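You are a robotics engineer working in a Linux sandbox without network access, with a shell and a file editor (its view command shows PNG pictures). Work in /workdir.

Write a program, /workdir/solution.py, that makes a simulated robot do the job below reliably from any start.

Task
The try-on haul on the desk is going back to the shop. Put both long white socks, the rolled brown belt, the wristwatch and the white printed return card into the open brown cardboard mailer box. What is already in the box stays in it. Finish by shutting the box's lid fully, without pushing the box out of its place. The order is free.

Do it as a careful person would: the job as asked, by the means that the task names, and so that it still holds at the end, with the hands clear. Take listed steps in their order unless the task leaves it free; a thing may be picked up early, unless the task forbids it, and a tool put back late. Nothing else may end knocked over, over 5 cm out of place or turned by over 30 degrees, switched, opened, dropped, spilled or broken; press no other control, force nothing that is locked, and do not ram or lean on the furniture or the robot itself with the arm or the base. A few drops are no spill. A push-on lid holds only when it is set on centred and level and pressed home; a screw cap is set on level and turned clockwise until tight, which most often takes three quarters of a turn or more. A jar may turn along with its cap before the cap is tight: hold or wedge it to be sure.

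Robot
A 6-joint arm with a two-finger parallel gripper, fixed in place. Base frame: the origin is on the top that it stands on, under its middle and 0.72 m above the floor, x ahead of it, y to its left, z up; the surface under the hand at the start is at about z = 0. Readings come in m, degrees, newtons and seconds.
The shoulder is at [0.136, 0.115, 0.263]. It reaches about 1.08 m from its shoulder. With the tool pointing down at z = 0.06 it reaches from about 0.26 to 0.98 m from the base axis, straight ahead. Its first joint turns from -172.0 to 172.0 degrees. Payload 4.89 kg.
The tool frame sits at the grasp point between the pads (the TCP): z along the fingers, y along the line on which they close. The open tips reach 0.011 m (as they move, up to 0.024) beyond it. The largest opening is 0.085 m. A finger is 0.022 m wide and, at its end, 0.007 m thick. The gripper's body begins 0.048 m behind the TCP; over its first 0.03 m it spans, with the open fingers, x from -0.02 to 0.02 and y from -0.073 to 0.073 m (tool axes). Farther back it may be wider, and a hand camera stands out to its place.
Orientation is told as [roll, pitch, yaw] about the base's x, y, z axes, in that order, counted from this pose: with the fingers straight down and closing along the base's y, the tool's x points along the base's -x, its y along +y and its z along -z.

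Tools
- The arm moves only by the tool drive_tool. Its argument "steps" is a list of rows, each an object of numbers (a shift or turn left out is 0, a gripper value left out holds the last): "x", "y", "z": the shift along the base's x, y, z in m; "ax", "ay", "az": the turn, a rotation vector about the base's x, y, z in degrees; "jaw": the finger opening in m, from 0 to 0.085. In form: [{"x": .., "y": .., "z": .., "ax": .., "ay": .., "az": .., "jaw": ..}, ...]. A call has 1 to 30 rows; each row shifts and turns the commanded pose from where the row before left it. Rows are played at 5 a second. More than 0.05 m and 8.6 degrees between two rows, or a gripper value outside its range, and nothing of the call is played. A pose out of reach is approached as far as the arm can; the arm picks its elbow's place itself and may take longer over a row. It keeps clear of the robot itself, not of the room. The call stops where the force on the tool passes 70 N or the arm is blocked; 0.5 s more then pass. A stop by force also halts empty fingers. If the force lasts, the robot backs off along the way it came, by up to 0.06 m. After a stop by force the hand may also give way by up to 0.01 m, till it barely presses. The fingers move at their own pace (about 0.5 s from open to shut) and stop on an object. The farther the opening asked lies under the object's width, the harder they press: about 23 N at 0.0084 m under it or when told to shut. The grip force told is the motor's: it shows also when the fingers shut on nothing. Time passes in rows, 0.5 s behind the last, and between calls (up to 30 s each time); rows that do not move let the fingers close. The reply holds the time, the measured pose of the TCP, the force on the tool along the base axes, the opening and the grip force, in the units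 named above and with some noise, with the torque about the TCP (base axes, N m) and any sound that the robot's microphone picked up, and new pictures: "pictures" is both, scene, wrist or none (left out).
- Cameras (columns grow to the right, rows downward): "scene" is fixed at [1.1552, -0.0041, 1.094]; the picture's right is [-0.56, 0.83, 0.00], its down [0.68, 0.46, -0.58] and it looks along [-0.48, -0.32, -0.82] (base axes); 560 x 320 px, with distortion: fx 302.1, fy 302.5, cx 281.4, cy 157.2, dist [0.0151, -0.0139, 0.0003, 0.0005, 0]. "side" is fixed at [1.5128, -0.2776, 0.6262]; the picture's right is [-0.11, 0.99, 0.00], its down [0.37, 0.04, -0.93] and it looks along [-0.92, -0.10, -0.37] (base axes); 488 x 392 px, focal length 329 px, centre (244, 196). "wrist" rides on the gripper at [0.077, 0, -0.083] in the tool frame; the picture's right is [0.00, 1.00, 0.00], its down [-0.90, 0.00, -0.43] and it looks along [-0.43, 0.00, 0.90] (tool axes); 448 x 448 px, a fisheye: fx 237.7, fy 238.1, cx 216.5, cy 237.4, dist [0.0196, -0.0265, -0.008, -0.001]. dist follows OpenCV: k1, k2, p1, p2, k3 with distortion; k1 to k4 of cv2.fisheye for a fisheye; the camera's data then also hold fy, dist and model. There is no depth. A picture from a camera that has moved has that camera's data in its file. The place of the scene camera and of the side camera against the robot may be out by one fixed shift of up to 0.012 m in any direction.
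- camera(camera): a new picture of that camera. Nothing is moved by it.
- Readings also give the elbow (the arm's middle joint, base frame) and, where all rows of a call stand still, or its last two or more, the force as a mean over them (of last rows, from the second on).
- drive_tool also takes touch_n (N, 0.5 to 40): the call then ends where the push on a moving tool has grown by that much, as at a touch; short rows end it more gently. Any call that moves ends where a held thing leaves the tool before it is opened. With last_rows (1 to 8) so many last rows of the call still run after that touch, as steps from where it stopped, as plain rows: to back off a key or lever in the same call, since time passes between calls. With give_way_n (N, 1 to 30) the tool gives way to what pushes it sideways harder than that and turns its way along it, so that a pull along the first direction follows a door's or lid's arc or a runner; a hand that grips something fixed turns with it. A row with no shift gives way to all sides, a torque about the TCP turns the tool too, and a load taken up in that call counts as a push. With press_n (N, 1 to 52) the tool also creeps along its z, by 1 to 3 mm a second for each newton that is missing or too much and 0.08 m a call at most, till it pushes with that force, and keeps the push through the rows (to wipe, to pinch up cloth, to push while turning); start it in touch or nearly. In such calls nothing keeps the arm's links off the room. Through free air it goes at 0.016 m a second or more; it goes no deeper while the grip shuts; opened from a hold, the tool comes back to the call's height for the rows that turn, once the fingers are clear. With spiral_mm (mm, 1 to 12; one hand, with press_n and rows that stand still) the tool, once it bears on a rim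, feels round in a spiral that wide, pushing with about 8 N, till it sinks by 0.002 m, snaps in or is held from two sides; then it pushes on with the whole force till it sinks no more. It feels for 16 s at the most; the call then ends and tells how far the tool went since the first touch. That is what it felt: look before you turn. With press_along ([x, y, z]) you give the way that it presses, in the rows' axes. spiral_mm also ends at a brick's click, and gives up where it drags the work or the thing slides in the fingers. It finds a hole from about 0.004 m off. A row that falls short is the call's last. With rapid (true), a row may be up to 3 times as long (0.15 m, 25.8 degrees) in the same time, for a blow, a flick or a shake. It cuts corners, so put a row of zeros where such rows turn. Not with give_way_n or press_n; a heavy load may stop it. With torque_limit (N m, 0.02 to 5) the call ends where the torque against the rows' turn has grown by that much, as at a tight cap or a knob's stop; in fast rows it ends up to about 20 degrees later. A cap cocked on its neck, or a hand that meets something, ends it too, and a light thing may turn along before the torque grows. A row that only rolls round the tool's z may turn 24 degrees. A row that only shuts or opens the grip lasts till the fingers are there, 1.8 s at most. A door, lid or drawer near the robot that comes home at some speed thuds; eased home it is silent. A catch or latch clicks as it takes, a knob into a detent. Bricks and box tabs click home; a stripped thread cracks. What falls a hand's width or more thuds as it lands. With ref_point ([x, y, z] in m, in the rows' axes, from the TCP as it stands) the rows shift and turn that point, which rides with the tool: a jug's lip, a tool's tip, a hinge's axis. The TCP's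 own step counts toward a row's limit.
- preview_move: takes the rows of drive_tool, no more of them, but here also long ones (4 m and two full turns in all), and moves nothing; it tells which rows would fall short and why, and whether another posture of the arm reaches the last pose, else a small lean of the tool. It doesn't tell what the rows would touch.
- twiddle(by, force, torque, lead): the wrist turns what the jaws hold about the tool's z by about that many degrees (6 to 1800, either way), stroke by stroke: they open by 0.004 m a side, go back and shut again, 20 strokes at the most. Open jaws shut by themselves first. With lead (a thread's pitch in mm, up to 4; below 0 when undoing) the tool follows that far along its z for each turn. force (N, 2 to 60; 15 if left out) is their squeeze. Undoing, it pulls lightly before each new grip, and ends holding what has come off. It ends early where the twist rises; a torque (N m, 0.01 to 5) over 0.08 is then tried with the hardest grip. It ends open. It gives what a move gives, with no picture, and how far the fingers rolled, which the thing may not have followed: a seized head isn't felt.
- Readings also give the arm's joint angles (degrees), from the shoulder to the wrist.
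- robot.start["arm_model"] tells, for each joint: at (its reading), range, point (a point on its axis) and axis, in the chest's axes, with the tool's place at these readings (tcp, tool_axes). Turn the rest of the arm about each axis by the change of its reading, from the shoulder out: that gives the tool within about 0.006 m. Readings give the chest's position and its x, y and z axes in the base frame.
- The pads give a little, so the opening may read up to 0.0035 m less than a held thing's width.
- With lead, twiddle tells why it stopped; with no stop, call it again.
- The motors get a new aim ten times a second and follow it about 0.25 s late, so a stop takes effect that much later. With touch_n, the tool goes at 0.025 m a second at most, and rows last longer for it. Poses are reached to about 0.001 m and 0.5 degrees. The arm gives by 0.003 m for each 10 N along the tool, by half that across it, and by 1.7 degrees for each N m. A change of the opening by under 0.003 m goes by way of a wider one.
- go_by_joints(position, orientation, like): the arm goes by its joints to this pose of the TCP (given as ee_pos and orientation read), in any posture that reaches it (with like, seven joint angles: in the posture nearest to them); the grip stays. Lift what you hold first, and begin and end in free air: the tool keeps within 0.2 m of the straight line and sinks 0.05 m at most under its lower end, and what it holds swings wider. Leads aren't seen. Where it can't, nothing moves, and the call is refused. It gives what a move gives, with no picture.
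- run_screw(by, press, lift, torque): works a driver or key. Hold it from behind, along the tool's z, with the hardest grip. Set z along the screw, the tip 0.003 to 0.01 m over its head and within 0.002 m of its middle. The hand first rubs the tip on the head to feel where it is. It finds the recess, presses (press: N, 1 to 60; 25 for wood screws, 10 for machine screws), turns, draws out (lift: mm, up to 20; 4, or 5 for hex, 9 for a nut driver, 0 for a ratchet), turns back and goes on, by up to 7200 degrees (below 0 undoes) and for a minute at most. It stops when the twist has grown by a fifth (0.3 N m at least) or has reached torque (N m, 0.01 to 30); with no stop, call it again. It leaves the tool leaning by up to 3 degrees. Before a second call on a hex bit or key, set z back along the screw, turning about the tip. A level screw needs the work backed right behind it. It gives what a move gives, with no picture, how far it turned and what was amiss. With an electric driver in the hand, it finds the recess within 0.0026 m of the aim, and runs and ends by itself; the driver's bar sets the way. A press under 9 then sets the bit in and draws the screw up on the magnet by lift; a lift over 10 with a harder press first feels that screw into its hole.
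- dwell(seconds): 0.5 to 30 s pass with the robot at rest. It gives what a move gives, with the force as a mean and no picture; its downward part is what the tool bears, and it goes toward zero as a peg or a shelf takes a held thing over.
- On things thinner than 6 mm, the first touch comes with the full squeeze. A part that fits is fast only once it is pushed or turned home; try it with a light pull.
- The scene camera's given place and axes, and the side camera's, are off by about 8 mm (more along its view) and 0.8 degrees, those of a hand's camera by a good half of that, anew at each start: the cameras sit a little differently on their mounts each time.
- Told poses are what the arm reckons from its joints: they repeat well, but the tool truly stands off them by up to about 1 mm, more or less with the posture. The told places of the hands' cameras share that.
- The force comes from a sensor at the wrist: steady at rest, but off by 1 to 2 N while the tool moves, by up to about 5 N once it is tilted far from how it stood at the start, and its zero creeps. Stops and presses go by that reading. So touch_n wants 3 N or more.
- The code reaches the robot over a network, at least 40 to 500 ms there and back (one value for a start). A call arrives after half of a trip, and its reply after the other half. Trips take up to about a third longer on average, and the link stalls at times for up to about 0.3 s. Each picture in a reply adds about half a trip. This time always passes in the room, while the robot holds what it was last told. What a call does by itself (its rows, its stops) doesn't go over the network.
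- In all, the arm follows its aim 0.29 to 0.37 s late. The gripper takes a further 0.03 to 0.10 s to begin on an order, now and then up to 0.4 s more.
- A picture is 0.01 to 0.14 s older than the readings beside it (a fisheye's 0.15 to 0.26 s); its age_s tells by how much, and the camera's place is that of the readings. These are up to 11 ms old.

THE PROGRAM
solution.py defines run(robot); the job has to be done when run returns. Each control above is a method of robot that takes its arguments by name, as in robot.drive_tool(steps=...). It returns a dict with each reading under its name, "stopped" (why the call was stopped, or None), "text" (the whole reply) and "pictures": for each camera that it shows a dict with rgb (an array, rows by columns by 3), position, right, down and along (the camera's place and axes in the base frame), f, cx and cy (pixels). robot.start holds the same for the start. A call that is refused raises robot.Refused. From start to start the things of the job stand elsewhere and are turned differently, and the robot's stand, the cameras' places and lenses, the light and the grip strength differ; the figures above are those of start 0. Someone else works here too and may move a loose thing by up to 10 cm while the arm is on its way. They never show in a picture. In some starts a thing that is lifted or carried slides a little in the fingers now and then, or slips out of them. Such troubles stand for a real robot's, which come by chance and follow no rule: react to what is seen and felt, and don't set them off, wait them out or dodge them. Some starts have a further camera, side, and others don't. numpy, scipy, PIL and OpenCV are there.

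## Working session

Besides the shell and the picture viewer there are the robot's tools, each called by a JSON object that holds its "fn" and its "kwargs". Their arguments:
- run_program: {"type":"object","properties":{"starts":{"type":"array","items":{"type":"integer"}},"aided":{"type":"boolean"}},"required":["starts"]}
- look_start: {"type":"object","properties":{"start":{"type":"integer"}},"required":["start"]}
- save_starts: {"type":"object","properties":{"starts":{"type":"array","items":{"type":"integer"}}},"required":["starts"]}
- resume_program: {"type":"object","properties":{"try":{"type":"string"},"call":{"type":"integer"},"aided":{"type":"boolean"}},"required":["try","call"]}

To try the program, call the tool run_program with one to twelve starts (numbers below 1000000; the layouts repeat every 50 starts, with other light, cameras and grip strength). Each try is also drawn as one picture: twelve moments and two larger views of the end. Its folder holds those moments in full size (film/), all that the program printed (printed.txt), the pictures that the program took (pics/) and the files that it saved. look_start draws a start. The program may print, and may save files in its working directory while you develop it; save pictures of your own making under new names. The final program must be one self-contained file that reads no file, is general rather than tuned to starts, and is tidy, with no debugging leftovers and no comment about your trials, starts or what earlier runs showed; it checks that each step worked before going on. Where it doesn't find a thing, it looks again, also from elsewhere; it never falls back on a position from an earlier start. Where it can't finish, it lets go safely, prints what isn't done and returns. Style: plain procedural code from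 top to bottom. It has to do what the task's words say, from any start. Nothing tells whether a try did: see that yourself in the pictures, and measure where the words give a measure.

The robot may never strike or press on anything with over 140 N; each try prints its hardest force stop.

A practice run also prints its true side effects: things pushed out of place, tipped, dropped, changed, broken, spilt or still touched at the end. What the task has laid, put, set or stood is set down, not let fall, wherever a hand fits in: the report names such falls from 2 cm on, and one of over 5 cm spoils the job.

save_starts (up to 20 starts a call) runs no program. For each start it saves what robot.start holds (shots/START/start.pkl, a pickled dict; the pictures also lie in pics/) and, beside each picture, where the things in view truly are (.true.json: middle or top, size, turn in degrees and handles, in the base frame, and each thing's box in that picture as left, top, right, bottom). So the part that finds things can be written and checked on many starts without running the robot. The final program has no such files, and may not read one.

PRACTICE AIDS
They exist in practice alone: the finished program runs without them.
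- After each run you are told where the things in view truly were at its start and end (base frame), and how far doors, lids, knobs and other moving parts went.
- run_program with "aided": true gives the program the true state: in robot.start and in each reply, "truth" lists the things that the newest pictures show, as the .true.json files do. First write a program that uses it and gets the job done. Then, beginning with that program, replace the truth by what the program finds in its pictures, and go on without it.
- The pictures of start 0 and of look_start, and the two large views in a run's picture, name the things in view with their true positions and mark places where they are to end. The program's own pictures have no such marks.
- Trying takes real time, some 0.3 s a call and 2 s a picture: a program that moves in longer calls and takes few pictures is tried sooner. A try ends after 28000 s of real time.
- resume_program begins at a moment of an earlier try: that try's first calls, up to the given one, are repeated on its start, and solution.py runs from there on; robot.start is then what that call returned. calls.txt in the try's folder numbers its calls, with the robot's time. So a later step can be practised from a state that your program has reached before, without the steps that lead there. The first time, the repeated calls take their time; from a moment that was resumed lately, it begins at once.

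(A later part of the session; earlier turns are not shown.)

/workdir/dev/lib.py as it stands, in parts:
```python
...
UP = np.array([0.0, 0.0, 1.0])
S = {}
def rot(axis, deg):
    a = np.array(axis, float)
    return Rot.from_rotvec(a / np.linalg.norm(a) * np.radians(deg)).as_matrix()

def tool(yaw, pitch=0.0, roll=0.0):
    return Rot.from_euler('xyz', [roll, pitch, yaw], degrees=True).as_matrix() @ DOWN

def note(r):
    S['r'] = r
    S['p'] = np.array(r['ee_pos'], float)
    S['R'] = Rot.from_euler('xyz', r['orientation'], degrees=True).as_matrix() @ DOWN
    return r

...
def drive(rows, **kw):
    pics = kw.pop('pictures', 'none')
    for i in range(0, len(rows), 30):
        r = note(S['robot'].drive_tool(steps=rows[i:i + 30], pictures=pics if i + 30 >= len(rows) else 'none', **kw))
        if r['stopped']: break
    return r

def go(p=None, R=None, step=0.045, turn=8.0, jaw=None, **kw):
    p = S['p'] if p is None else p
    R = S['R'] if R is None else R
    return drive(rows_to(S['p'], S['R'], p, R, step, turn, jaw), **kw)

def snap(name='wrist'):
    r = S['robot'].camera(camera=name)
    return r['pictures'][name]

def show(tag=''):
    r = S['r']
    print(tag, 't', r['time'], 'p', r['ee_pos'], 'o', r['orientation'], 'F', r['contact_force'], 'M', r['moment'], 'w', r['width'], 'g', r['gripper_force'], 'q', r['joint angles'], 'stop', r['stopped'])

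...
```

View /workdir/dev/a.png

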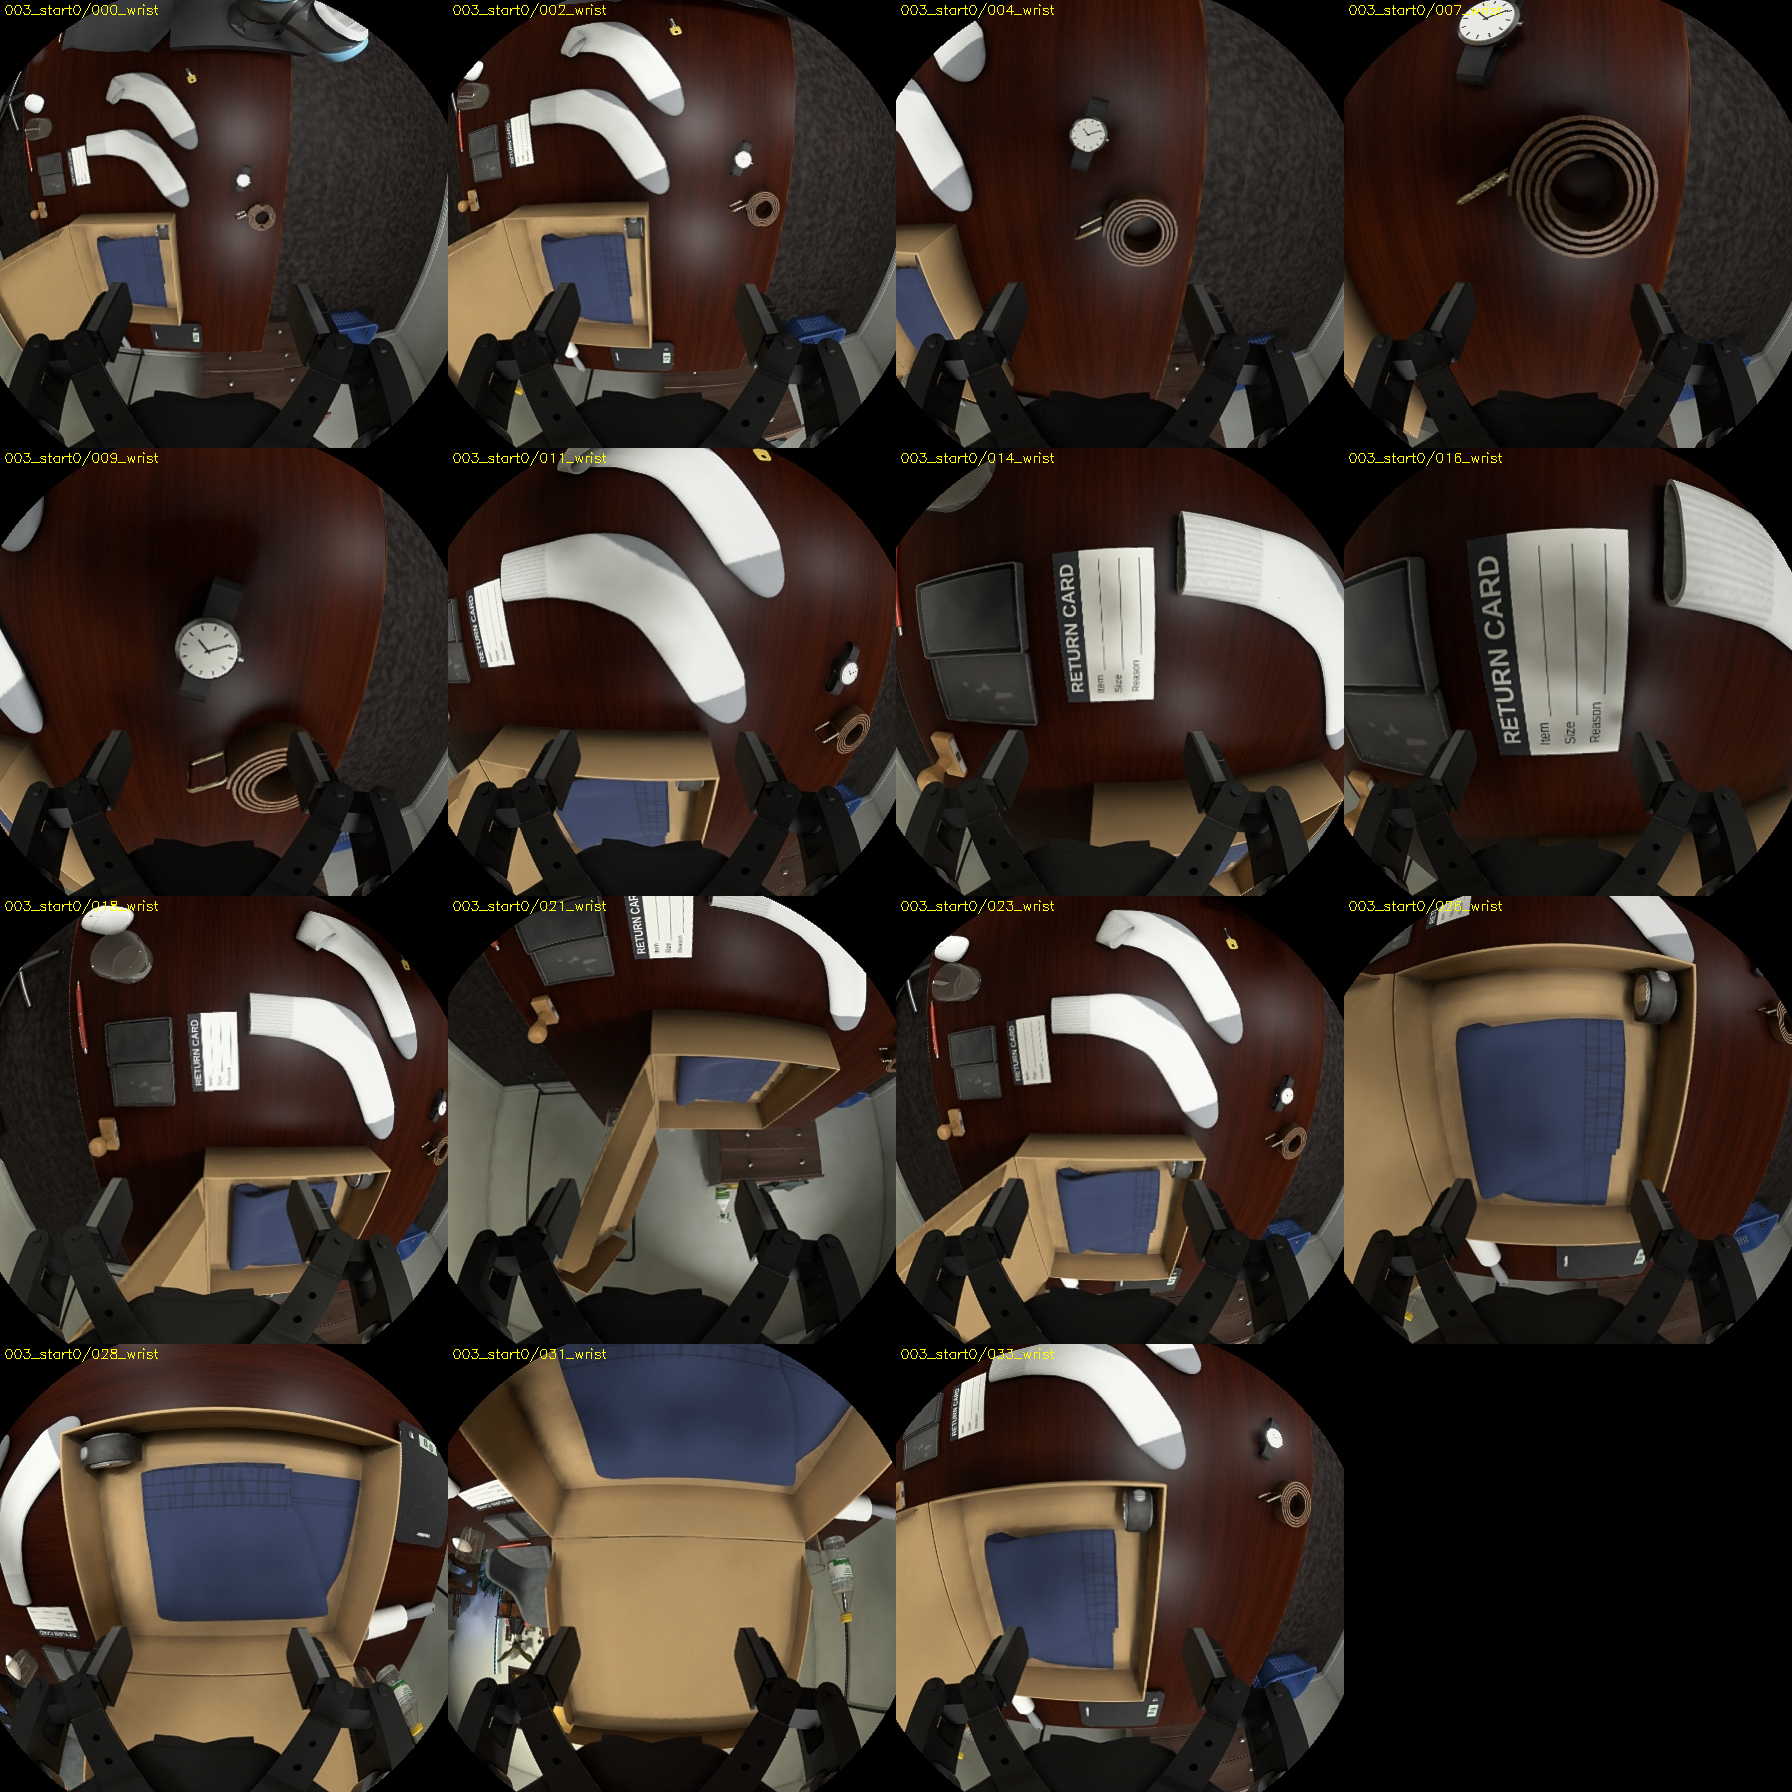

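```bash
cd /workdir; cat > dev/kin.py <<'E'
import sys; sys.path.insert(0,'/workdir/dev')
from lib import *
import pickle
from scipy.optimize import least_squares
def load(i): return pickle.load(open(f'/workdir/shots/{i}/start.pkl','rb'))
def fk(st,q,full=False):
    m=st['arm_model']; R=np.eye(3); t=np.zeros(3); pts=[]
    for j in range(7):
        a=np.array(m['axis'][j]); p=np.array(m['point'][j])
        pts.append(R@p+t+st['chest position'])
        if not a.any(): continue
        Rj=rot(a,q[j]-m['at'][j]); t=R@(p-Rj@p)+t; R=R@Rj
    P=R@np.array(m['tcp'])+t+st['chest position']; Q=R@np.array(m['tool_axes']).T
    return (P,Q,pts) if full else (P,Q)
def ik(st,p,R,q0):
    rg=np.array(st['arm_model']['range']); idx=[0,1,3,4,5,6]
    def f(x):
        q=np.zeros(7); q[idx]=x; P,Q=fk(st,q)
        return np.r_[P-p,0.3*Rot.from_matrix(Q@R.T).as_rotvec()]
    s=least_squares(f,np.clip(np.array(q0,float)[idx],rg[idx,0]+.1,rg[idx,1]-.1),bounds=(rg[idx,0],rg[idx,1]))
    q=np.zeros(7); q[idx]=s.x
    return q,np.linalg.norm(s.fun)
def track(st,p,R,q0,n=8):
    p0,R0=fk(st,q0); w=Rot.from_matrix(R@R0.T).as_rotvec(); q=q0; worst=0
    for k in range(1,n+1):
        q,e=ik(st,p0+(p-p0)*k/n,Rot.from_rotvec(w*k/n).as_matrix()@R0,q); worst=max(worst,e)
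    return q,worst
E
cat > dev/t.py <<'E'
from kin import *
import json,glob
np.set_printoptions(precision=3,suppress=True,linewidth=200)
for i in (0,5,18,2,7):
    st=load(i); T=json.load(open(f'/workdir/shots/{i}/pics/000_scene.true.json'))['things']
    b=[t for t in T if t['name']=='mailer box'][0]; yaw=b['yaw']-180; yaw=(yaw+180)%360-180
    c=np.array(b['centre']);c[2]=0; B=rot(UP,yaw)
    q0=np.array(st['joint angles']); q0,e=track(st,c+B@[-0.3,0.1,0.35],tool(yaw),q0)
    print('start',i,yaw,q0,e)
    def t(tag,p,R):
        q,e=track(st,c+B@np.array(p),B@R,q0); print('  ',tag,np.round(q),'err %.3f'%e)
    for X in (-0.35,-0.25):
      for ya in (-45,-60):
        for rr in (90,-90):
            t(f'edge X{X} yaw{ya} r{rr}',[X,0.56,0.0],tool(ya,-85)@rot(UP,rr))
    for rad in (0.15,0.28):
        for ya,pi in ((0,-60),(-15,-60),(0,-85),(-20,-30)):
            t(f'lid {rad} {ya} {pi}',[-0.16,-0.17-0.375*rad-0.04,0.095+0.927*rad],tool(ya,pi))
    t('box centre',[0,0,0.05],tool(0)); t('box far',[0.1,-0.08,0.05],tool(0));t('box hi',[0.0,0,0.3],tool(0));t('box hi',[-0.1,0,0.35],tool(0))
    t('belt far',[0.2,0.3,0.02],tool(0)); t('watch near',[-0.6,0.4,0.02],tool(0))
E
cd dev; python3 t.py
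```

```text
start 0 0.0 [-46.461   8.162   0.     95.382 103.546  89.997 -46.461] 2.254706363808185e-09
   edge X-0.35 yaw-45 r90 [ 34.  83.   0. 108. 256. 168. 114.] err 0.021
   edge X-0.35 yaw-45 r-90 [ 34.  83.   0. 108. 256. 168. -66.] err 0.000
   edge X-0.35 yaw-60 r90 [ 33.  68.   0. 120. 193. 170. 175.] err 0.034
   edge X-0.35 yaw-60 r-90 [ 35.  58.   0. 117. 129. 170.  46.] err 0.016
   edge X-0.25 yaw-45 r90 [ 27.  83.   0.  95. 252. 162. 105.] err 0.000
   edge X-0.25 yaw-45 r-90 [ 27.  83.   0.  95. 252. 162. -75.] err 0.000
   edge X-0.25 yaw-60 r90 [ 28.  73.   0. 104. 204. 170. 154.] err 0.024
   edge X-0.25 yaw-60 r-90 [ 28.  73.   0. 104. 203. 170. -26.] err 0.024
   lid 0.15 0 -60 [-69.  55.   0.  67. 154.  36. -52.] err 0.000
   lid 0.15 -15 -60 [-67.  53.   0.  73. 174.  47. -32.] err 0.000
   lid 0.15 0 -85 [-71.  73.   0.  53. 201.  19. -14.] err 0.000
   lid 0.15 -20 -30 [-61.  50.   0.  60. 133.  71. -37.] err 0.000
   lid 0.28 0 -60 [-70.  53.   0.  50. 134.  35. -54.] err 0.000
   lid 0.28 -15 -60 [-68.  50.   0.  60. 156.  46. -34.] err 0.000
   lid 0.28 0 -85 [-72.  69.   0.  41. 184.  18. -15.] err 0.000
   lid 0.28 -20 -30 [-63.  54.   0.  35. 112.  70. -39.] err 0.000
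   box centre [-36.  67.   0.  44. 111.  90. -36.] err 0.000
   box far [-37.  88.   0.   2.  96.  89. -37.] err 0.053
   box hi [-36.  61.   0.  18.  79.  90. -36.] err 0.000
   box hi [-41.  41.   0.  48.  89.  90. -41.] err 0.000
   belt far [-14.  90.   0.   2.  96.  89. -14.] err 0.038
   watch near [-32.  17.   0. 164. 174.  94. -32.] err 0.066
start 5 0.0 [-50.591   2.494   0.    101.621 104.112  89.997 -50.599] 1.0038288159231566e-09
   edge X-0.35 yaw-45 r90 [ 38.  83.   0. 115. 253. 170. 124.] err 0.043
   edge X-0.35 yaw-45 r-90 [ 38.  83.   0. 115. 253. 170. -56.] err 0.008
   edge X-0.35 yaw-60 r90 [ 35.  70.   0. 126. 201. 170. 175.] err 0.046
   edge X-0.35 yaw-60 r-90 [ 38.  56.   0. 121. 118. 170.  60.] err 0.001
   edge X-0.25 yaw-45 r90 [ 30.  83.   0. 102. 255. 164. 108.] err 0.009
   edge X-0.25 yaw-45 r-90 [ 30.  83.   0. 102. 255. 164. -72.] err 0.000
   edge X-0.25 yaw-60 r90 [ 30.  68.   0. 114. 186. 170. 175.] err 0.027
   edge X-0.25 yaw-60 r-90 [ 31.  63.   0. 114. 161. 170.  16.] err 0.025
   lid 0.15 0 -60 [-73.  51.   0.  74. 152.  34. -58.] err 0.000
   lid 0.15 -15 -60 [-71.  50.   0.  80. 174.  44. -36.] err 0.000
   lid 0.15 0 -85 [-75.  69.   0.  62. 202.  16. -18.] err 0.000
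   lid 0.15 -20 -30 [-65.  46.   0.  68. 136.  69. -40.] err 0.000
   lid 0.28 0 -60 [-74.  49.   0.  58. 133.  34. -59.] err 0.000
   lid 0.28 -15 -60 [-72.  46.   0.  67. 156.  44. -37.] err 0.000
   lid 0.28 0 -85 [-76.  64.   0.  51. 185.  15. -19.] err 0.000
   lid 0.28 -20 -30 [-66.  47.   0.  46. 115.  69. -42.] err 0.000
   box centre [-38.  60.   0.  58. 118.  90. -38.] err 0.000
   box far [-39.  87.   0.   2.  92.  90. -39.] err 0.019
   box hi [-38.  49.   0.  41.  90.  90. -38.] err 0.000
   box hi [-43.  34.   0.  60.  94.  90. -43.] err 0.000
   belt far [-15.  87.   0.   6.  93.  90. -15.] err 0.000
   watch near [-33.  10.   0. 164. 163.  96. -33.] err 0.104
start 18 45.0 [  6.36   13.293   0.     89.152 102.446  90.    -38.641] 1.2167116542307891e-08
   edge X-0.35 yaw-45 r90 [ 79.  82.   0.  97. 245. 168. 114.] err 0.000
   edge X-0.35 yaw-45 r-90 [ 79.  82.   0.  97. 245. 168. -66.] err 0.000
   edge X-0.35 yaw-60 r90 [ 78.  68.   0. 109. 181. 170. 175.] err 0.034
   edge X-0.35 yaw-60 r-90 [ 80.  60.   0. 105. 122. 170.  43.] err 0.018
   edge X-0.25 yaw-45 r90 [ 73.  84.   0.  82. 240. 162. 106.] err 0.000
   edge X-0.25 yaw-45 r-90 [ 73.  84.   0.  82. 240. 162. -74.] err 0.000
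   edge X-0.25 yaw-60 r90 [ 73.  73.   0.  93. 184. 170. 161.] err 0.025
   edge X-0.25 yaw-60 r-90 [ 73.  73.   0.  93. 184. 170. -19.] err 0.025
   lid 0.15 0 -60 [-18.  57.   0.  65. 159.  39. -45.] err 0.000
   lid 0.15 -15 -60 [-16.  55.   0.  71. 176.  52. -27.] err 0.000
   lid 0.15 0 -85 [-20.  74.   0.  51. 203.  25. -11.] err 0.000
   lid 0.15 -20 -30 [-10.  52.   0.  56. 133.  73. -32.] err 0.000
   lid 0.28 0 -60 [-20.  55.   0.  49. 140.  39. -47.] err 0.000
   lid 0.28 -15 -60 [-17.  52.   0.  58. 159.  50. -29.] err 0.000
   lid 0.28 0 -85 [-22.  70.   0.  39. 187.  24. -11.] err 0.000
   lid 0.28 -20 -30 [-12.  56.   0.  30. 111.  72. -33.] err 0.000
   box centre [ 13.  77.   0.  23. 100.  90. -32.] err 0.000
   box far [ 12.  88.   0.   2. 100.  89. -33.] err 0.085
   box hi [ 13.  70.   0.   2.  75.  90. -32.] err 0.023
   box hi [ 10.  49.   0.  34.  83.  90. -35.] err 0.000
   belt far [ 33.  90.   0.   2. 102.  88. -11.] err 0.089
   watch near [ 24.  23.   0. 164. 186.  91. -21.] err 0.012
start 2 90.0 [ 55.21   17.631   0.     83.545 101.168  89.997 -34.785] 1.9904392178399998e-08
   edge X-0.35 yaw-45 r90 [123.  83.   0.  89. 240. 167. 112.] err 0.000
   edge X-0.35 yaw-45 r-90 [123.  83.   0.  89. 240. 167. -68.] err 0.000
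   edge X-0.35 yaw-60 r90 [122.  68.   0. 102. 175. 170. 175.] err 0.032
   edge X-0.35 yaw-60 r-90 [124.  62.   0.  98. 124. 170.  36.] err 0.021
   edge X-0.25 yaw-45 r90 [118.  86.   0.  74. 233. 162. 105.] err 0.000
   edge X-0.25 yaw-45 r-90 [118.  86.   0.  74. 233. 162. -75.] err 0.000
   edge X-0.25 yaw-60 r90 [118.  76.   0.  83. 182. 170. 157.] err 0.024
   edge X-0.25 yaw-60 r-90 [118.  76.   0.  83. 182. 170. -23.] err 0.024
   lid 0.15 0 -60 [ 30.  59.   0.  60. 161.  42. -40.] err 0.000
   lid 0.15 -15 -60 [ 33.  57.   0.  67. 176.  55. -24.] err 0.000
   lid 0.15 0 -85 [ 28.  76.   0.  47. 202.  29.  -9.] err 0.000
   lid 0.15 -20 -30 [ 38.  55.   0.  50. 131.  75. -29.] err 0.000
   lid 0.28 0 -60 [ 29.  58.   0.  44. 141.  41. -42.] err 0.000
   lid 0.28 -15 -60 [ 31.  54.   0.  53. 158.  53. -26.] err 0.000
   lid 0.28 0 -85 [ 27.  73.   0.  34. 186.  27. -10.] err 0.000
   lid 0.28 -20 -30 [ 36.  62.   0.  20. 107.  74. -31.] err 0.000
   box centre [ 61.  87.   0.   2.  91.  90. -29.] err 0.013
   box far [ 58.  89.   0.   2. 103.  88. -31.] err 0.111
   box hi [ 60.  71.   0.   2.  78.  89. -30.] err 0.047
   box hi [ 57.  59.   0.  15.  74.  90. -33.] err 0.000
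   belt far [ 79.  91.   0.   2. 106.  88. -10.] err 0.123
   watch near [ 74.  23.   0. 159. 182.  90. -16.] err 0.000
start 7 90.0 [ 48.985   5.28    0.     98.652 103.923  89.996 -41.015] 1.1187102779295321e-08
   edge X-0.35 yaw-45 r90 [129.  80.   0. 106. 236. 170. 129.] err 0.012
   edge X-0.35 yaw-45 r-90 [129.  80.   0. 106. 236. 170. -51.] err 0.012
   edge X-0.35 yaw-60 r90 [127.  68.   0. 115. 188. 170. 175.] err 0.053
   edge X-0.35 yaw-60 r-90 [130.  58.   0. 106. 102. 169.  63.] err 0.000
   edge X-0.25 yaw-45 r90 [123.  83.   0.  89. 240. 167. 112.] err 0.000
   edge X-0.25 yaw-45 r-90 [123.  83.   0.  89. 240. 167. -68.] err 0.000
   edge X-0.25 yaw-60 r90 [122.  68.   0. 102. 175. 170. 175.] err 0.032
   edge X-0.25 yaw-60 r-90 [124.  62.   0.  98. 124. 170.  36.] err 0.021
   lid 0.15 0 -60 [ 24.  50.   0.  77. 162.  37. -49.] err 0.000
   lid 0.15 -15 -60 [ 26.  49.   0.  83. 181.  49. -30.] err 0.000
   lid 0.15 0 -85 [ 21.  67.   0.  66. 210.  22. -13.] err 0.000
   lid 0.15 -20 -30 [ 32.  45.   0.  70. 139.  72. -34.] err 0.000
   lid 0.28 0 -60 [ 22.  47.   0.  63. 143.  37. -51.] err 0.000
   lid 0.28 -15 -60 [ 24.  44.   0.  71. 163.  48. -31.] err 0.000
   lid 0.28 0 -85 [ 20.  62.   0.  57. 194.  20. -14.] err 0.000
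   lid 0.28 -20 -30 [ 30.  45.   0.  50. 119.  71. -36.] err 0.000
   box centre [ 57.  64.   0.  50. 114.  90. -33.] err 0.000
   box far [ 56.  88.   0.   2.  94.  89. -34.] err 0.038
   box hi [ 57.  55.   0.  29.  84.  90. -33.] err 0.000
   box hi [ 53.  37.   0.  54.  91.  90. -37.] err 0.000
   belt far [ 79.  90.   0.   2.  97.  89. -11.] err 0.043
   watch near [ 77.  19.   0. 164. 178.  93. -13.] err 0.051
```

```bash
cd /workdir; cat >> dev/lib.py <<'E'

def arm_pose(q):
    st = S['start']; m = st['arm_model']
    R, t, axes, points = np.eye(3), np.zeros(3), [], []
    for at, a, p, angle in zip(m['at'], np.array(m['axis']), np.array(m['point']), q):
        axes.append(R @ a); points.append(R @ p + t)
        if a.any():
            Rj = rot(a, angle - at)
            t, R = R @ (p - Rj @ p) + t, R @ Rj
    tcp = R @ np.array(m['tcp']) + t
    J = np.vstack([np.cross(axes, tcp - np.array(points)).T, 0.3 * np.array(axes).T])
    return tcp + st['chest position'], R @ np.array(m['tool_axes']).T, J

def arm_joints(p, R, q=None):
    """Joint angles for a tool pose in the working posture, or None where it is out of easy reach."""
    lim = np.array(S['start']['arm_model']['range'], float)
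    if q is None:
        az = np.degrees(np.arctan2(p[1], p[0])) - 12
        yaw = np.degrees(np.arctan2(-R[0, 1], R[1, 1]))
        q = [az, 40, 0, 80, 120, 90, (az - yaw + 180) % 360 - 180]
    q = np.array(q, float)
    for _ in range(40):
        P, Q, J = arm_pose(q)
        e = np.r_[p - P, 0.3 * Rot.from_matrix(R @ Q.T).as_rotvec()]
        if np.linalg.norm(e) < 3e-4:
            ok = 24 < q[3] < 158 and 14 < q[5] < 166 and abs(q[6]) < 168 and q[4] < 262
            return q if ok else None
        dq = np.degrees(J.T @ np.linalg.solve(J @ J.T + 1e-4 * np.eye(6), e))
        q = np.clip(q + dq * min(1, 20 / np.abs(dq).max()), lim[:, 0], lim[:, 1])
    return None

def leaned(p, yaw, lean):
    return rot([p[1], -p[0], 0], lean) @ tool(yaw)

def least_lean(points, yaw):
    for lean in (0, 5, -5, 10, -10, 15, -15, 20, -20, 25, -25, 30, 35, 40, 45, 50):
        if all(arm_joints(np.array(p, float), leaned(points[0], yaw, lean)) is not None for p in points):
            return lean
    return 0

def tips(w):
    return 0.024 - 0.013 * (w / 0.085) ** 2

def jaw(w, n=1, **kw):
    return drive([{'jaw': float(w)}] * n, **kw)

def truth(name):
    r = S['robot'].camera(camera='scene')
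    return [t for t in r['truth'] if t['name'] == name]

def near_yaw(yaw, p, period=180):
    az = np.degrees(np.arctan2(p[1], p[0])) - 12
    return az + (yaw - az + period / 2) % period - period / 2
E
cat > dev/m2.py <<'E'

def run(robot):
    S['robot'] = robot; S['start'] = robot.start
    note(robot.start)
    T = robot.start['truth']
    get = lambda n: [t for t in T if t['name'] == n]
    b = get('mailer box')[0]; byaw = (b['yaw']) % 360 - 180
    B = rot(UP, byaw); c = np.array(b['centre']) * [1, 1, 0]
    W = lambda *p: c + B @ np.array(p, float)
    # tip calibration
    p = W(-0.38, 0.33, 0.05)
    go(p + [0, 0, 0.15], tool(byaw)); go(p)
    for w in (0.085, 0.065, 0.045, 0.02, 0.0):
        jaw(w)
        go(p * [1, 1, 0] + [0, 0, tips(w) + 0.006])
        r = go(p * [1, 1, 0] + [0, 0, tips(w) - 0.012], step=0.002, touch_n=4); show(f'touch {w}')
        if w == 0.085: print(r['text'])
        r = note(robot.dwell(seconds=0.5)); show('dwell')
        drive([{'z': 0.0}]); show('zero row')
        go(p * [1, 1, 0] + [0, 0, 0.045]); show('up')
    go(p + [0, 0, 0.1])
    # belt
    t = get('rolled belt')[0]; a = np.radians(t['yaw']); d = np.array([np.cos(a), np.sin(a), 0])
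    ring = np.array(t['centre']) - d * 0.019
    n = np.array([-d[1], d[0], 0])
    if n @ ring > 0: n = -n
    g = ring + n * 0.032; g[2] = 0.028
    yaw = near_yaw(np.degrees(np.arctan2(n[1], n[0])) + 90, g)
    go(g + [0, 0, 0.1], tool(yaw), jaw=0.05); snap(); go(g, step=0.02); show('at belt'); snap()
    jaw(0.0, 2); show('belt grip')
    go(g + [0, 0, 0.12], step=0.02); show('belt up'); snap(); print(truth('rolled belt'))
    q = W(-0.05, -0.05, 0.148) + n * 0.032
    go(q); show('over'); snap()
    go(q * [1, 1, 0] + [0, 0, 0.075], step=0.02)
    r = go(q * [1, 1, 0] + [0, 0, 0.025], step=0.005, touch_n=4); show('set'); print(truth('rolled belt'))
    jaw(0.045, 2); go(q + [0, 0, 0.03], step=0.02); show('left'); snap(); print(truth('rolled belt'))
    # watch
    t = get('wristwatch')[0]; g = np.array(t['centre']); g[2] = 0.026
    yaw = near_yaw(t['yaw'], g)
    go(g + [0, 0, 0.15], tool(yaw), jaw=0.07); snap(); go(g, step=0.02); show('at watch'); snap()
    jaw(0.0, 2); show('watch grip')
    go(g + [0, 0, 0.12], step=0.02); show('watch up'); snap(); print(truth('wristwatch'))
    q = W(-0.05, 0.06, 0.148)
    go(q, tool(byaw)); show('over'); snap()
    go(q * [1, 1, 0] + [0, 0, 0.075], step=0.02)
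    r = go(q * [1, 1, 0] + [0, 0, 0.025], step=0.005, touch_n=4); show('set'); print(truth('wristwatch'))
    jaw(0.06, 2); go(q + [0, 0, 0.03], step=0.02); show('left'); snap(); print(truth('wristwatch'))
    # socks
    for t, Y in zip(sorted(get('white sock'), key=lambda t: np.linalg.norm(np.array(t['centre']) - c)), (0.06, -0.05)):
        oc = np.array(t['own_corners']); g = (np.array(t['neck']) + oc[1]) / 2
        d = np.array(t['neck']) - oc[1]
        yaw = near_yaw(np.degrees(np.arctan2(d[1], d[0])) + 90, g)
        g[2] = tips(0.085) + 0.002
        go(g + [0, 0, 0.17], tool(yaw), jaw=0.085); snap(); go(g + [0, 0, 0.03], step=0.03); go(g, step=0.01); show('at sock'); snap()
        ws = np.linspace(0.085, 0, 6)
        drive([{'z': float(tips(b_) - tips(a_)), 'jaw': float(b_)} for a_, b_ in zip(ws, ws[1:])] + [{}]); show('sock grip')
        go(g * [1, 1, 0] + [0, 0, 0.34], step=0.03); show('sock up'); snap(); snap('side'); print(truth('white sock'))
        q = W(0.12, Y, 0.34); q2 = W(0.12, Y, 0.20); q3 = W(0.03, Y, 0.06)
        yaw = near_yaw(byaw, q); lean = least_lean([q, q2], yaw); print('lean', lean)
        go(q, leaned(q, yaw, lean), step=0.03); show('over'); snap('side')
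        go(q2, step=0.02); go(q3, leaned(q, yaw, min(lean, 20)), step=0.02); show('low'); snap('side'); print(truth('white sock'))
        jaw(0.06, 2); go(W(-0.05, Y, 0.25), step=0.03); show('left'); snap(); print(truth('white sock'))
E
cat dev/lib.py dev/m2.py > solution.py
```

```text
(no output)
```

{"fn": "run_program", "kwargs": {"starts": [0], "aided": true}}

```text
start 0: the program ran to its end; ended at 141 s after 107 calls; force stops 0; side effects: none; picture: runs/004_start0/film.png
truly, at the start (base frame, m): white sock middle [0.461, -0.327, 0.008], its own corners (two of the hem, then the upper outer ends) [[0.605, -0.194, 0.01], [0.39, -0.296, 0.009], [0.366, -0.502, 0.01], [0.428, -0.502, 0.011]], the middle of its top edge [0.487, -0.316, 0.006], 100% lying open; mailer box middle [0.83, -0.4, 0.048], turned 180.0 degrees; white sock middle [0.29, -0.29, 0.01], its own corners (two of the hem, then the upper outer ends) [[0.43, -0.164, 0.01], [0.215, -0.266, 0.009], [0.235, -0.363, 0.032], [0.278, -0.399, 0.026]], the middle of its top edge [0.312, -0.286, 0.006], 96% lying open; rolled belt middle [0.635, 0.021, 0.019], turned -90.0 degrees; wristwatch middle [0.522, -0.02, 0.014], turned 163.0 degrees; return card middle [0.46, -0.555, 0.0], its own corners [[0.521, -0.514, 0.0], [0.394, -0.521, 0.0], [0.398, -0.596, 0.0], [0.525, -0.59, 0.0]], 100% lying open; mailer lid middle [0.83, -0.639, 0.276], turned to 112.0 degrees (shut 0.0, open 112.0)
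truly, at the end (base frame, m): white sock middle [0.904, -0.351, 0.041], its own corners (two of the hem, then the upper outer ends) [[0.903, -0.327, 0.034], [0.879, -0.36, 0.044], [1.012, -0.319, 0.012], [0.973, -0.299, 0.029]], the middle of its top edge [0.868, -0.323, 0.046], 46% lying open; mailer box middle [0.83, -0.4, 0.048], turned 180.0 degrees; white sock middle [0.909, -0.448, 0.047], its own corners (two of the hem, then the upper outer ends) [[0.915, -0.422, 0.037], [0.876, -0.477, 0.056], [0.993, -0.431, 0.012], [0.95, -0.406, 0.021]], the middle of its top edge [0.868, -0.43, 0.036], 44% lying open; rolled belt middle [0.656, -0.067, 0.019], turned -89.0 degrees; wristwatch middle [0.779, -0.342, 0.034], turned 180.0 degrees; return card middle [0.46, -0.555, 0.0], its own corners [[0.521, -0.514, 0.0], [0.394, -0.521, 0.0], [0.398, -0.596, 0.0], [0.525, -0.59, 0.0]], 100% lying open; mailer lid middle [0.83, -0.639, 0.276], turned to 112.0 degrees (shut 0.0, open 112.0); navy shorts middle [0.845, -0.402, 0.014], its own corners (two of the hem, then the upper outer ends) [[1.024, -0.292, 0.006], [1.014, -0.292, 0.011], [0.896, -0.283, 0.018], [0.905, -0.289, 0.02]], the middle of its top edge [0.706, -0.292, 0.018], 30% lying open; tape measure middle [0.67, -0.26, 0.037], turned -180.0 degrees; rubber stamp middle [0.6, -0.75, 0.039], turned 180.0 degrees; lint roller middle [1.185, -0.53, 0.026], turned -172.0 degrees
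truly, parts that move: mailer lid turns from 0 (shut) to 112 (open) degrees: 112 at the start, 112 to 112 on the way, 112 at the end
0.359, 0.022], [1.015, -0.317, 0.026], [0.815, -0.356, 0.054]], 'top_z': 0.084, 'own_corners': [[0.903, -0.327, 0.034], [0.879, -0.36, 0.044], [1.012, -0.319, 0.012], [0.974, -0.299, 0.029]], 'lies_open': 0.46, 'neck': [0.867, -0.323, 0.046]}, {'name': 'white sock', 'centre': [0.267, -0.276, 0.269], 'corners': [[0.273, -0.352, 0.19], [0.305, -0.212, 0.188], [0.284, -0.187, 0.198], [0.206, -0.329, 0.292]], 'top_z': 0.346, 'own_corners': [[0.296, -0.202, 0.176], [0.255, -0.28, 0.3], [0.242, -0.348, 0.181], [0.289, -0.326, 0.191]], 'lies_open': 0.31, 'neck': [0.269, -0.278, 0.303]}]
lean 35
over t 131.6 p [0.9502, -0.4494, 0.3399] o [-16.7, -31.3, 4.4] F [-1.0, -0.5, 1.3] M [0.14, -0.04, -0.05] w 0.0089 g 19.6 q [-36.0, 61.5, 0.0, 26.2, 122.4, 84.1, -33.8] stop None
low t 136.4 p [0.8602, -0.4496, 0.0614] o [-9.0, -17.9, 1.8] F [1.3, -0.3, 3.7] M [0.02, -0.02, -0.06] w 0.0089 g 19.7 q [-39.0, 65.1, 0.0, 53.3, 137.8, 85.4, -38.6] stop None
[{'name': 'white sock', 'centre': [0.904, -0.35, 0.041], 'corners': [[0.825, -0.38, 0.041], [1.002, -0.359, 0.022], [1.015, -0.317, 0.026], [0.815, -0.356, 0.054]], 'top_z': 0.084, 'own_corners': [[0.903, -0.327, 0.034], [0.879, -0.36, 0.044], [1.012, -0.319, 0.012], [0.974, -0.299, 0.029]], 'lies_open': 0.46, 'neck': [0.867, -0.323, 0.046]}, {'name': 'white sock', 'centre': [0.906, -0.448, 0.041], 'corners': [[0.837, -0.483, 0.04], [1.002, -0.438, 0.041], [0.991, -0.408, 0.026], [0.819, -0.458, 0.04]], 'top_z': 0.081, 'own_corners': [[0.908, -0.424, 0.038], [0.88, -0.462, 0.034], [0.992, -0.431, 0.012], [0.947, -0.407, 0.02]], 'lies_open': 0.4, 'neck': [0.87, -0.451, 0.029]}]
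left t 140.5 p [0.7797, -0.4493, 0.2493] o [-8.8, -18.0, 1.7] F [-0.1, -0.5, 0.9] M [0.11, 0.04, -0.01] w 0.0595 g 0.1 q [-42.8, 43.0, 0.0, 66.3, 128.4, 84.0, -42.1] stop None
[{'name': 'white sock', 'centre': [0.904, -0.351, 0.041], 'corners': [[0.825, -0.38, 0.041], [1.002, -0.359, 0.022], [1.015, -0.317, 0.026], [0.815, -0.356, 0.054]], 'top_z': 0.084, 'own_corners': [[0.903, -0.327, 0.034], [0.879, -0.36, 0.044], [1.012, -0.319, 0.012], [0.973, -0.299, 0.029]], 'lies_open': 0.46, 'neck': [0.868, -0.323, 0.046]}, {'name': 'white sock', 'centre': [0.909, -0.448, 0.047], 'corners': [[0.825, -0.487, 0.047], [1.0, -0.448, 0.048], [0.995, -0.408, 0.026], [0.826, -0.45, 0.053]], 'top_z': 0.083, 'own_corners': [[0.915, -0.422, 0.037], [0.876, -0.477, 0.056], [0.993, -0.431, 0.012], [0.95, -0.406, 0.021]], 'lies_open': 0.44, 'neck': [0.868, -0.43, 0.036]}]
```

```bash
cd /workdir; cut -c1-175 runs/004_start0/printed.txt | sed 's/ q \[.*//' | head -75
```

```text
touch 0.085 t 7.7 p [0.4502, -0.0696, 0.0108] o [0.0, 0.0, -0.1] F [0.1, 0.2, 0.9] M [-0.06, 0.0, 0.0] w 0.0852 g 0.2
time: 7.7
ee_pos: [0.4502, -0.0696, 0.0108]
orientation: [0.0, 0.0, -0.1]
contact_force: [0.1, 0.2, 0.9]
moment: [-0.06, 0.0, 0.0]
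width: 0.0852
gripper_force: 0.2
joint angles: [-29.9, 28.1, 0.0, 141.2, 169.3, 90.0, -29.8]
elbow: [0.2371, -0.094, 0.6381]
joints allow a turn about the tool's z of: [200.0, -140.0]
chest position: [-0.0001, 0.0002, 0.2631]
chest axes: [[1.0, 0.0, 0.0], [0.0, 1.0, 0.0], [0.0, 0.0, 1.0]]
stopped in row 5: the force on the tool changed by as much as was asked; the commanded pose now lies on the row's line, as far along as the tool got
dwell t 8.8 p [0.4501, -0.0696, 0.0108] o [0.0, 0.0, -0.1] F [0.4, -0.1, 0.9] M [0.01, 0.04, 0.0] w 0.0852 g 0.5
zero row t 9.7 p [0.4501, -0.0696, 0.0108] o [0.0, 0.0, -0.1] F [0.3, 0.0, 0.6] M [-0.02, 0.03, 0.01] w 0.0852 g 0.5
up t 10.7 p [0.4502, -0.0701, 0.0452] o [0.0, -0.1, -0.1] F [-0.1, 0.1, 0.0] M [-0.01, -0.02, -0.02] w 0.0852 g 0.1
touch 0.065 t 14.2 p [0.45, -0.0701, 0.0177] o [0.0, 0.0, -0.1] F [0.0, 0.0, 0.3] M [-0.01, -0.01, -0.01] w 0.0653 g 0.1
dwell t 15.3 p [0.4501, -0.0702, 0.0177] o [0.0, 0.0, -0.1] F [0.0, 0.0, 0.3] M [0.01, 0.01, 0.01] w 0.0653 g 0.0
zero row t 16.3 p [0.4501, -0.0702, 0.0177] o [0.0, 0.0, -0.1] F [0.0, 0.0, 0.2] M [0.0, 0.0, 0.0] w 0.0653 g 0.0
up t 17.2 p [0.4501, -0.0701, 0.0446] o [0.0, -0.1, -0.1] F [0.3, 0.2, 0.0] M [-0.04, 0.04, -0.01] w 0.0653 g 0.1
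touch 0.045 t 20.9 p [0.4501, -0.07, 0.0217] o [0.0, 0.0, -0.1] F [0.2, -0.3, 0.6] M [0.03, 0.01, 0.01] w 0.0451 g 0.0
dwell t 22.0 p [0.4501, -0.07, 0.0217] o [0.0, 0.0, -0.1] F [0.1, -0.1, 0.6] M [0.01, 0.02, 0.01] w 0.0451 g 0.3
zero row t 22.9 p [0.4501, -0.07, 0.0217] o [0.0, 0.0, -0.1] F [0.2, -0.3, 0.6] M [0.02, 0.02, 0.01] w 0.0451 g 0.1
up t 23.8 p [0.4496, -0.0699, 0.0457] o [0.0, -0.1, -0.1] F [0.2, 0.2, -0.2] M [-0.04, 0.02, -0.01] w 0.0451 g 0.1
touch 0.02 t 27.4 p [0.4498, -0.0702, 0.0241] o [0.0, 0.0, -0.1] F [0.3, 0.1, 0.6] M [-0.02, 0.02, 0.01] w 0.0199 g 0.1
dwell t 28.6 p [0.4498, -0.0702, 0.0241] o [0.0, 0.0, -0.1] F [0.1, 0.0, 0.3] M [0.0, 0.01, 0.01] w 0.0199 g 0.1
zero row t 29.5 p [0.4498, -0.0702, 0.0241] o [0.0, 0.0, -0.1] F [0.1, -0.3, 0.4] M [0.04, 0.03, 0.01] w 0.0199 g 0.0
up t 30.4 p [0.4503, -0.0693, 0.0447] o [0.0, -0.1, -0.1] F [-0.2, -0.3, 0.1] M [0.03, -0.02, -0.03] w 0.0204 g 0.0
touch 0.0 t 34.1 p [0.45, -0.0702, 0.0241] o [0.0, 0.0, -0.1] F [0.1, -0.4, 0.4] M [0.03, 0.0, 0.02] w 0.0 g 17.3
dwell t 35.3 p [0.45, -0.0702, 0.0241] o [0.0, 0.0, -0.1] F [-0.1, -0.2, 0.5] M [0.0, -0.02, 0.02] w 0.0 g 17.2
zero row t 36.2 p [0.45, -0.0702, 0.0241] o [0.0, 0.0, -0.1] F [0.1, 0.0, 0.4] M [-0.01, 0.01, 0.0] w 0.0 g 17.6
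up t 37.1 p [0.4497, -0.0704, 0.0445] o [0.0, -0.1, -0.1] F [0.0, -0.2, 0.0] M [0.01, 0.0, -0.01] w 0.0 g 17.6
at belt t 43.5 p [0.6036, 0.0398, 0.0279] o [0.0, 0.2, -89.9] F [0.3, -0.2, 0.5] M [0.03, 0.04, 0.01] w 0.0499 g 0.0
belt grip t 45.2 p [0.6036, 0.0398, 0.028] o [0.1, 0.2, -90.0] F [0.4, -0.3, 0.5] M [0.05, 0.07, 0.02] w 0.0 g 16.3
belt up t 47.3 p [0.6025, 0.0398, 0.1474] o [0.1, 0.2, -89.9] F [0.3, 0.1, 0.0] M [-0.01, 0.04, -0.01] w 0.0 g 16.4
[{'name': 'rolled belt', 'centre': [0.656, -0.067, 0.019], 'size': [0.124, 0.086, 0.038], 'yaw': -89.0, 'tilt': 1, 'foot_top_z': [-0.001, 0.038]}]
over t 50.8 p [0.7474, -0.4503, 0.1471] o [0.0, 0.4, -90.0] F [0.0, -0.3, 0.1] M [0.04, 0.03, 0.0] w 0.0 g 16.1
set t 55.2 p [0.7488, -0.45, 0.0406] o [0.1, 0.2, -90.0] F [0.1, 0.3, 3.1] M [0.02, 0.01, -0.01] w 0.0 g 16.1
[{'name': 'rolled belt', 'centre': [0.656, -0.067, 0.019], 'size': [0.124, 0.086, 0.038], 'yaw': -89.0, 'tilt': 1, 'foot_top_z': [-0.001, 0.038]}]
left t 63.5 p [0.7479, -0.4495, 0.1773] o [0.2, 0.1, -89.9] F [0.2, 0.1, 0.0] M [-0.03, 0.02, -0.02] w 0.0449 g 0.2
[{'name': 'rolled belt', 'centre': [0.656, -0.067, 0.019], 'size': [0.124, 0.086, 0.038], 'yaw': -89.0, 'tilt': 1, 'foot_top_z': [-0.001, 0.038]}]
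at watch t 69.4 p [0.5223, -0.0209, 0.0257] o [-0.1, 0.0, -16.9] F [-0.2, -0.2, 0.7] M [0.03, -0.02, 0.01] w 0.0701 g 0.1
watch grip t 71.5 p [0.5224, -0.0205, 0.0262] o [-0.1, 0.0, -16.9] F [0.5, -0.3, 0.0] M [0.01, 0.06, 0.01] w 0.0424 g 22.7
watch up t 73.5 p [0.5216, -0.0197, 0.146] o [-0.1, 0.0, -16.9] F [-0.1, -0.2, -0.5] M [0.02, 0.0, -0.01] w 0.0424 g 23.0
[{'name': 'wristwatch', 'centre': [0.521, -0.019, 0.134], 'size': [0.088, 0.043, 0.027], 'yaw': 163.0, 'tilt': 0, 'foot_top_z': [0.12, 0.147]}]
over t 76.6 p [0.7798, -0.3401, 0.148] o [0.2, 0.1, 0.1] F [0.0, -0.2, -0.1] M [0.01, 0.02, 0.01] w 0.0424 g 22.5
set t 80.8 p [0.7798, -0.3405, 0.0436] o [-0.1, 0.1, 0.0] F [-0.1, -1.9, 2.3] M [0.01, 0.06, -0.01] w 0.0424 g 22.6
[{'name': 'wristwatch', 'centre': [0.78, -0.34, 0.032], 'size': [0.088, 0.043, 0.027], 'yaw': 180.0, 'tilt': 1, 'foot_top_z': [0.017, 0.046]}]
left t 84.4 p [0.7798, -0.3388, 0.1779] o [-0.1, 0.1, 0.0] F [0.4, -0.4, -0.2] M [0.06, 0.07, -0.02] w 0.0604 g 0.0
[{'name': 'wristwatch', 'centre': [0.779, -0.342, 0.034], 'size': [0.088, 0.043, 0.027], 'yaw': 180.0, 'tilt': 5, 'foot_top_z': [0.018, 0.051]}]
at sock t 91.3 p [0.4388, -0.3058, 0.0147] o [0.0, -0.2, -101.6] F [-0.3, 1.2, 7.2] M [0.08, 0.1, 0.0] w 0.0856 g 0.7
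sock grip t 95.0 p [0.4389, -0.3066, 0.0292] o [0.0, 0.1, -101.5] F [-0.3, -0.3, 8.3] M [0.0, 0.03, 0.0] w 0.0103 g 20.5
sock up t 97.9 p [0.4378, -0.3046, 0.3374] o [-0.1, 0.2, -101.5] F [0.1, -0.3, -0.3] M [0.04, 0.02, 0.0] w 0.01 g 19.2
[{'name': 'white sock', 'centre': [0.448, -0.308, 0.269], 'corners': [[0.452, -0.388, 0.191], [0.5, -0.239, 0.194], [0.47, -0.222, 0.245], [0.384, -0.357, 0.285]], 'top_z': 0.
lean 25
over t 103.0 p [0.9516, -0.3408, 0.3392] o [-8.6, -23.6, 1.4] F [-0.8, -0.9, 1.5] M [0.16, -0.01, -0.07] w 0.0096 g 18.7
low t 107.8 p [0.8592, -0.3401, 0.0616] o [-7.3, -18.8, 1.5] F [0.7, -0.4, 2.8] M [0.07, -0.03, -0.08] w 0.0096 g 18.2
[{'name': 'white sock', 'centre': [0.903, -0.345, 0.037], 'corners': [[0.834, -0.38, 0.034], [1.007, -0.343, 0.023], [1.012, -0.313, 0.025], [0.816, -0.346, 0.046]], 'top_z': 
left t 112.3 p [0.7795, -0.3404, 0.2497] o [-7.2, -18.8, 1.3] F [-0.2, -0.1, 1.1] M [0.04, 0.04, -0.01] w 0.06 g 0.0
[{'name': 'white sock', 'centre': [0.904, -0.35, 0.041], 'corners': [[0.825, -0.38, 0.041], [1.002, -0.359, 0.022], [1.015, -0.317, 0.026], [0.815, -0.356, 0.054]], 'top_z': 0
at sock t 119.4 p [0.263, -0.2763, 0.0148] o [-0.1, 0.2, -101.6] F [0.2, 0.0, 7.6] M [0.08, 0.04, 0.0] w 0.0856 g 1.3
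sock grip t 122.5 p [0.2637, -0.2766, 0.0287] o [0.1, 0.1, -101.5] F [0.1, 1.3, 11.0] M [0.09, 0.04, 0.02] w 0.01 g 22.5
sock up t 125.5 p [0.2637, -0.2745, 0.3376] o [0.0, 0.1, -101.5] F [0.5, -0.4, -0.3] M [0.06, 0.1, -0.02] w 0.0092 g 20.7
[{'name': 'white sock', 'centre': [0.904, -0.35, 0.041], 'corners': [[0.825, -0.38, 0.041], [1.002, -0.359, 0.022], [1.015, -0.317, 0.026], [0.815, -0.356, 0.054]], 'top_z': 0
lean 35
over t 131.6 p [0.9502, -0.4494, 0.3399] o [-16.7, -31.3, 4.4] F [-1.0, -0.5, 1.3] M [0.14, -0.04, -0.05] w 0.0089 g 19.6
low t 136.4 p [0.8602, -0.4496, 0.0614] o [-9.0, -17.9, 1.8] F [1.3, -0.3, 3.7] M [0.02, -0.02, -0.06] w 0.0089 g 19.7
[{'name': 'white sock', 'centre': [0.904, -0.35, 0.041], 'corners': [[0.825, -0.38, 0.041], [1.002, -0.359, 0.022], [1.015, -0.317, 0.026], [0.815, -0.356, 0.054]], 'top_z': 0
left t 140.5 p [0.7797, -0.4493, 0.2493] o [-8.8, -18.0, 1.7] F [-0.1, -0.5, 0.9] M [0.11, 0.04, -0.01] w 0.0595 g 0.1
[{'name': 'white sock', 'centre': [0.904, -0.351, 0.041], 'corners': [[0.825, -0.38, 0.041], [1.002, -0.359, 0.022], [1.015, -0.317, 0.026], [0.815, -0.356, 0.054]], 'top_z': 
```

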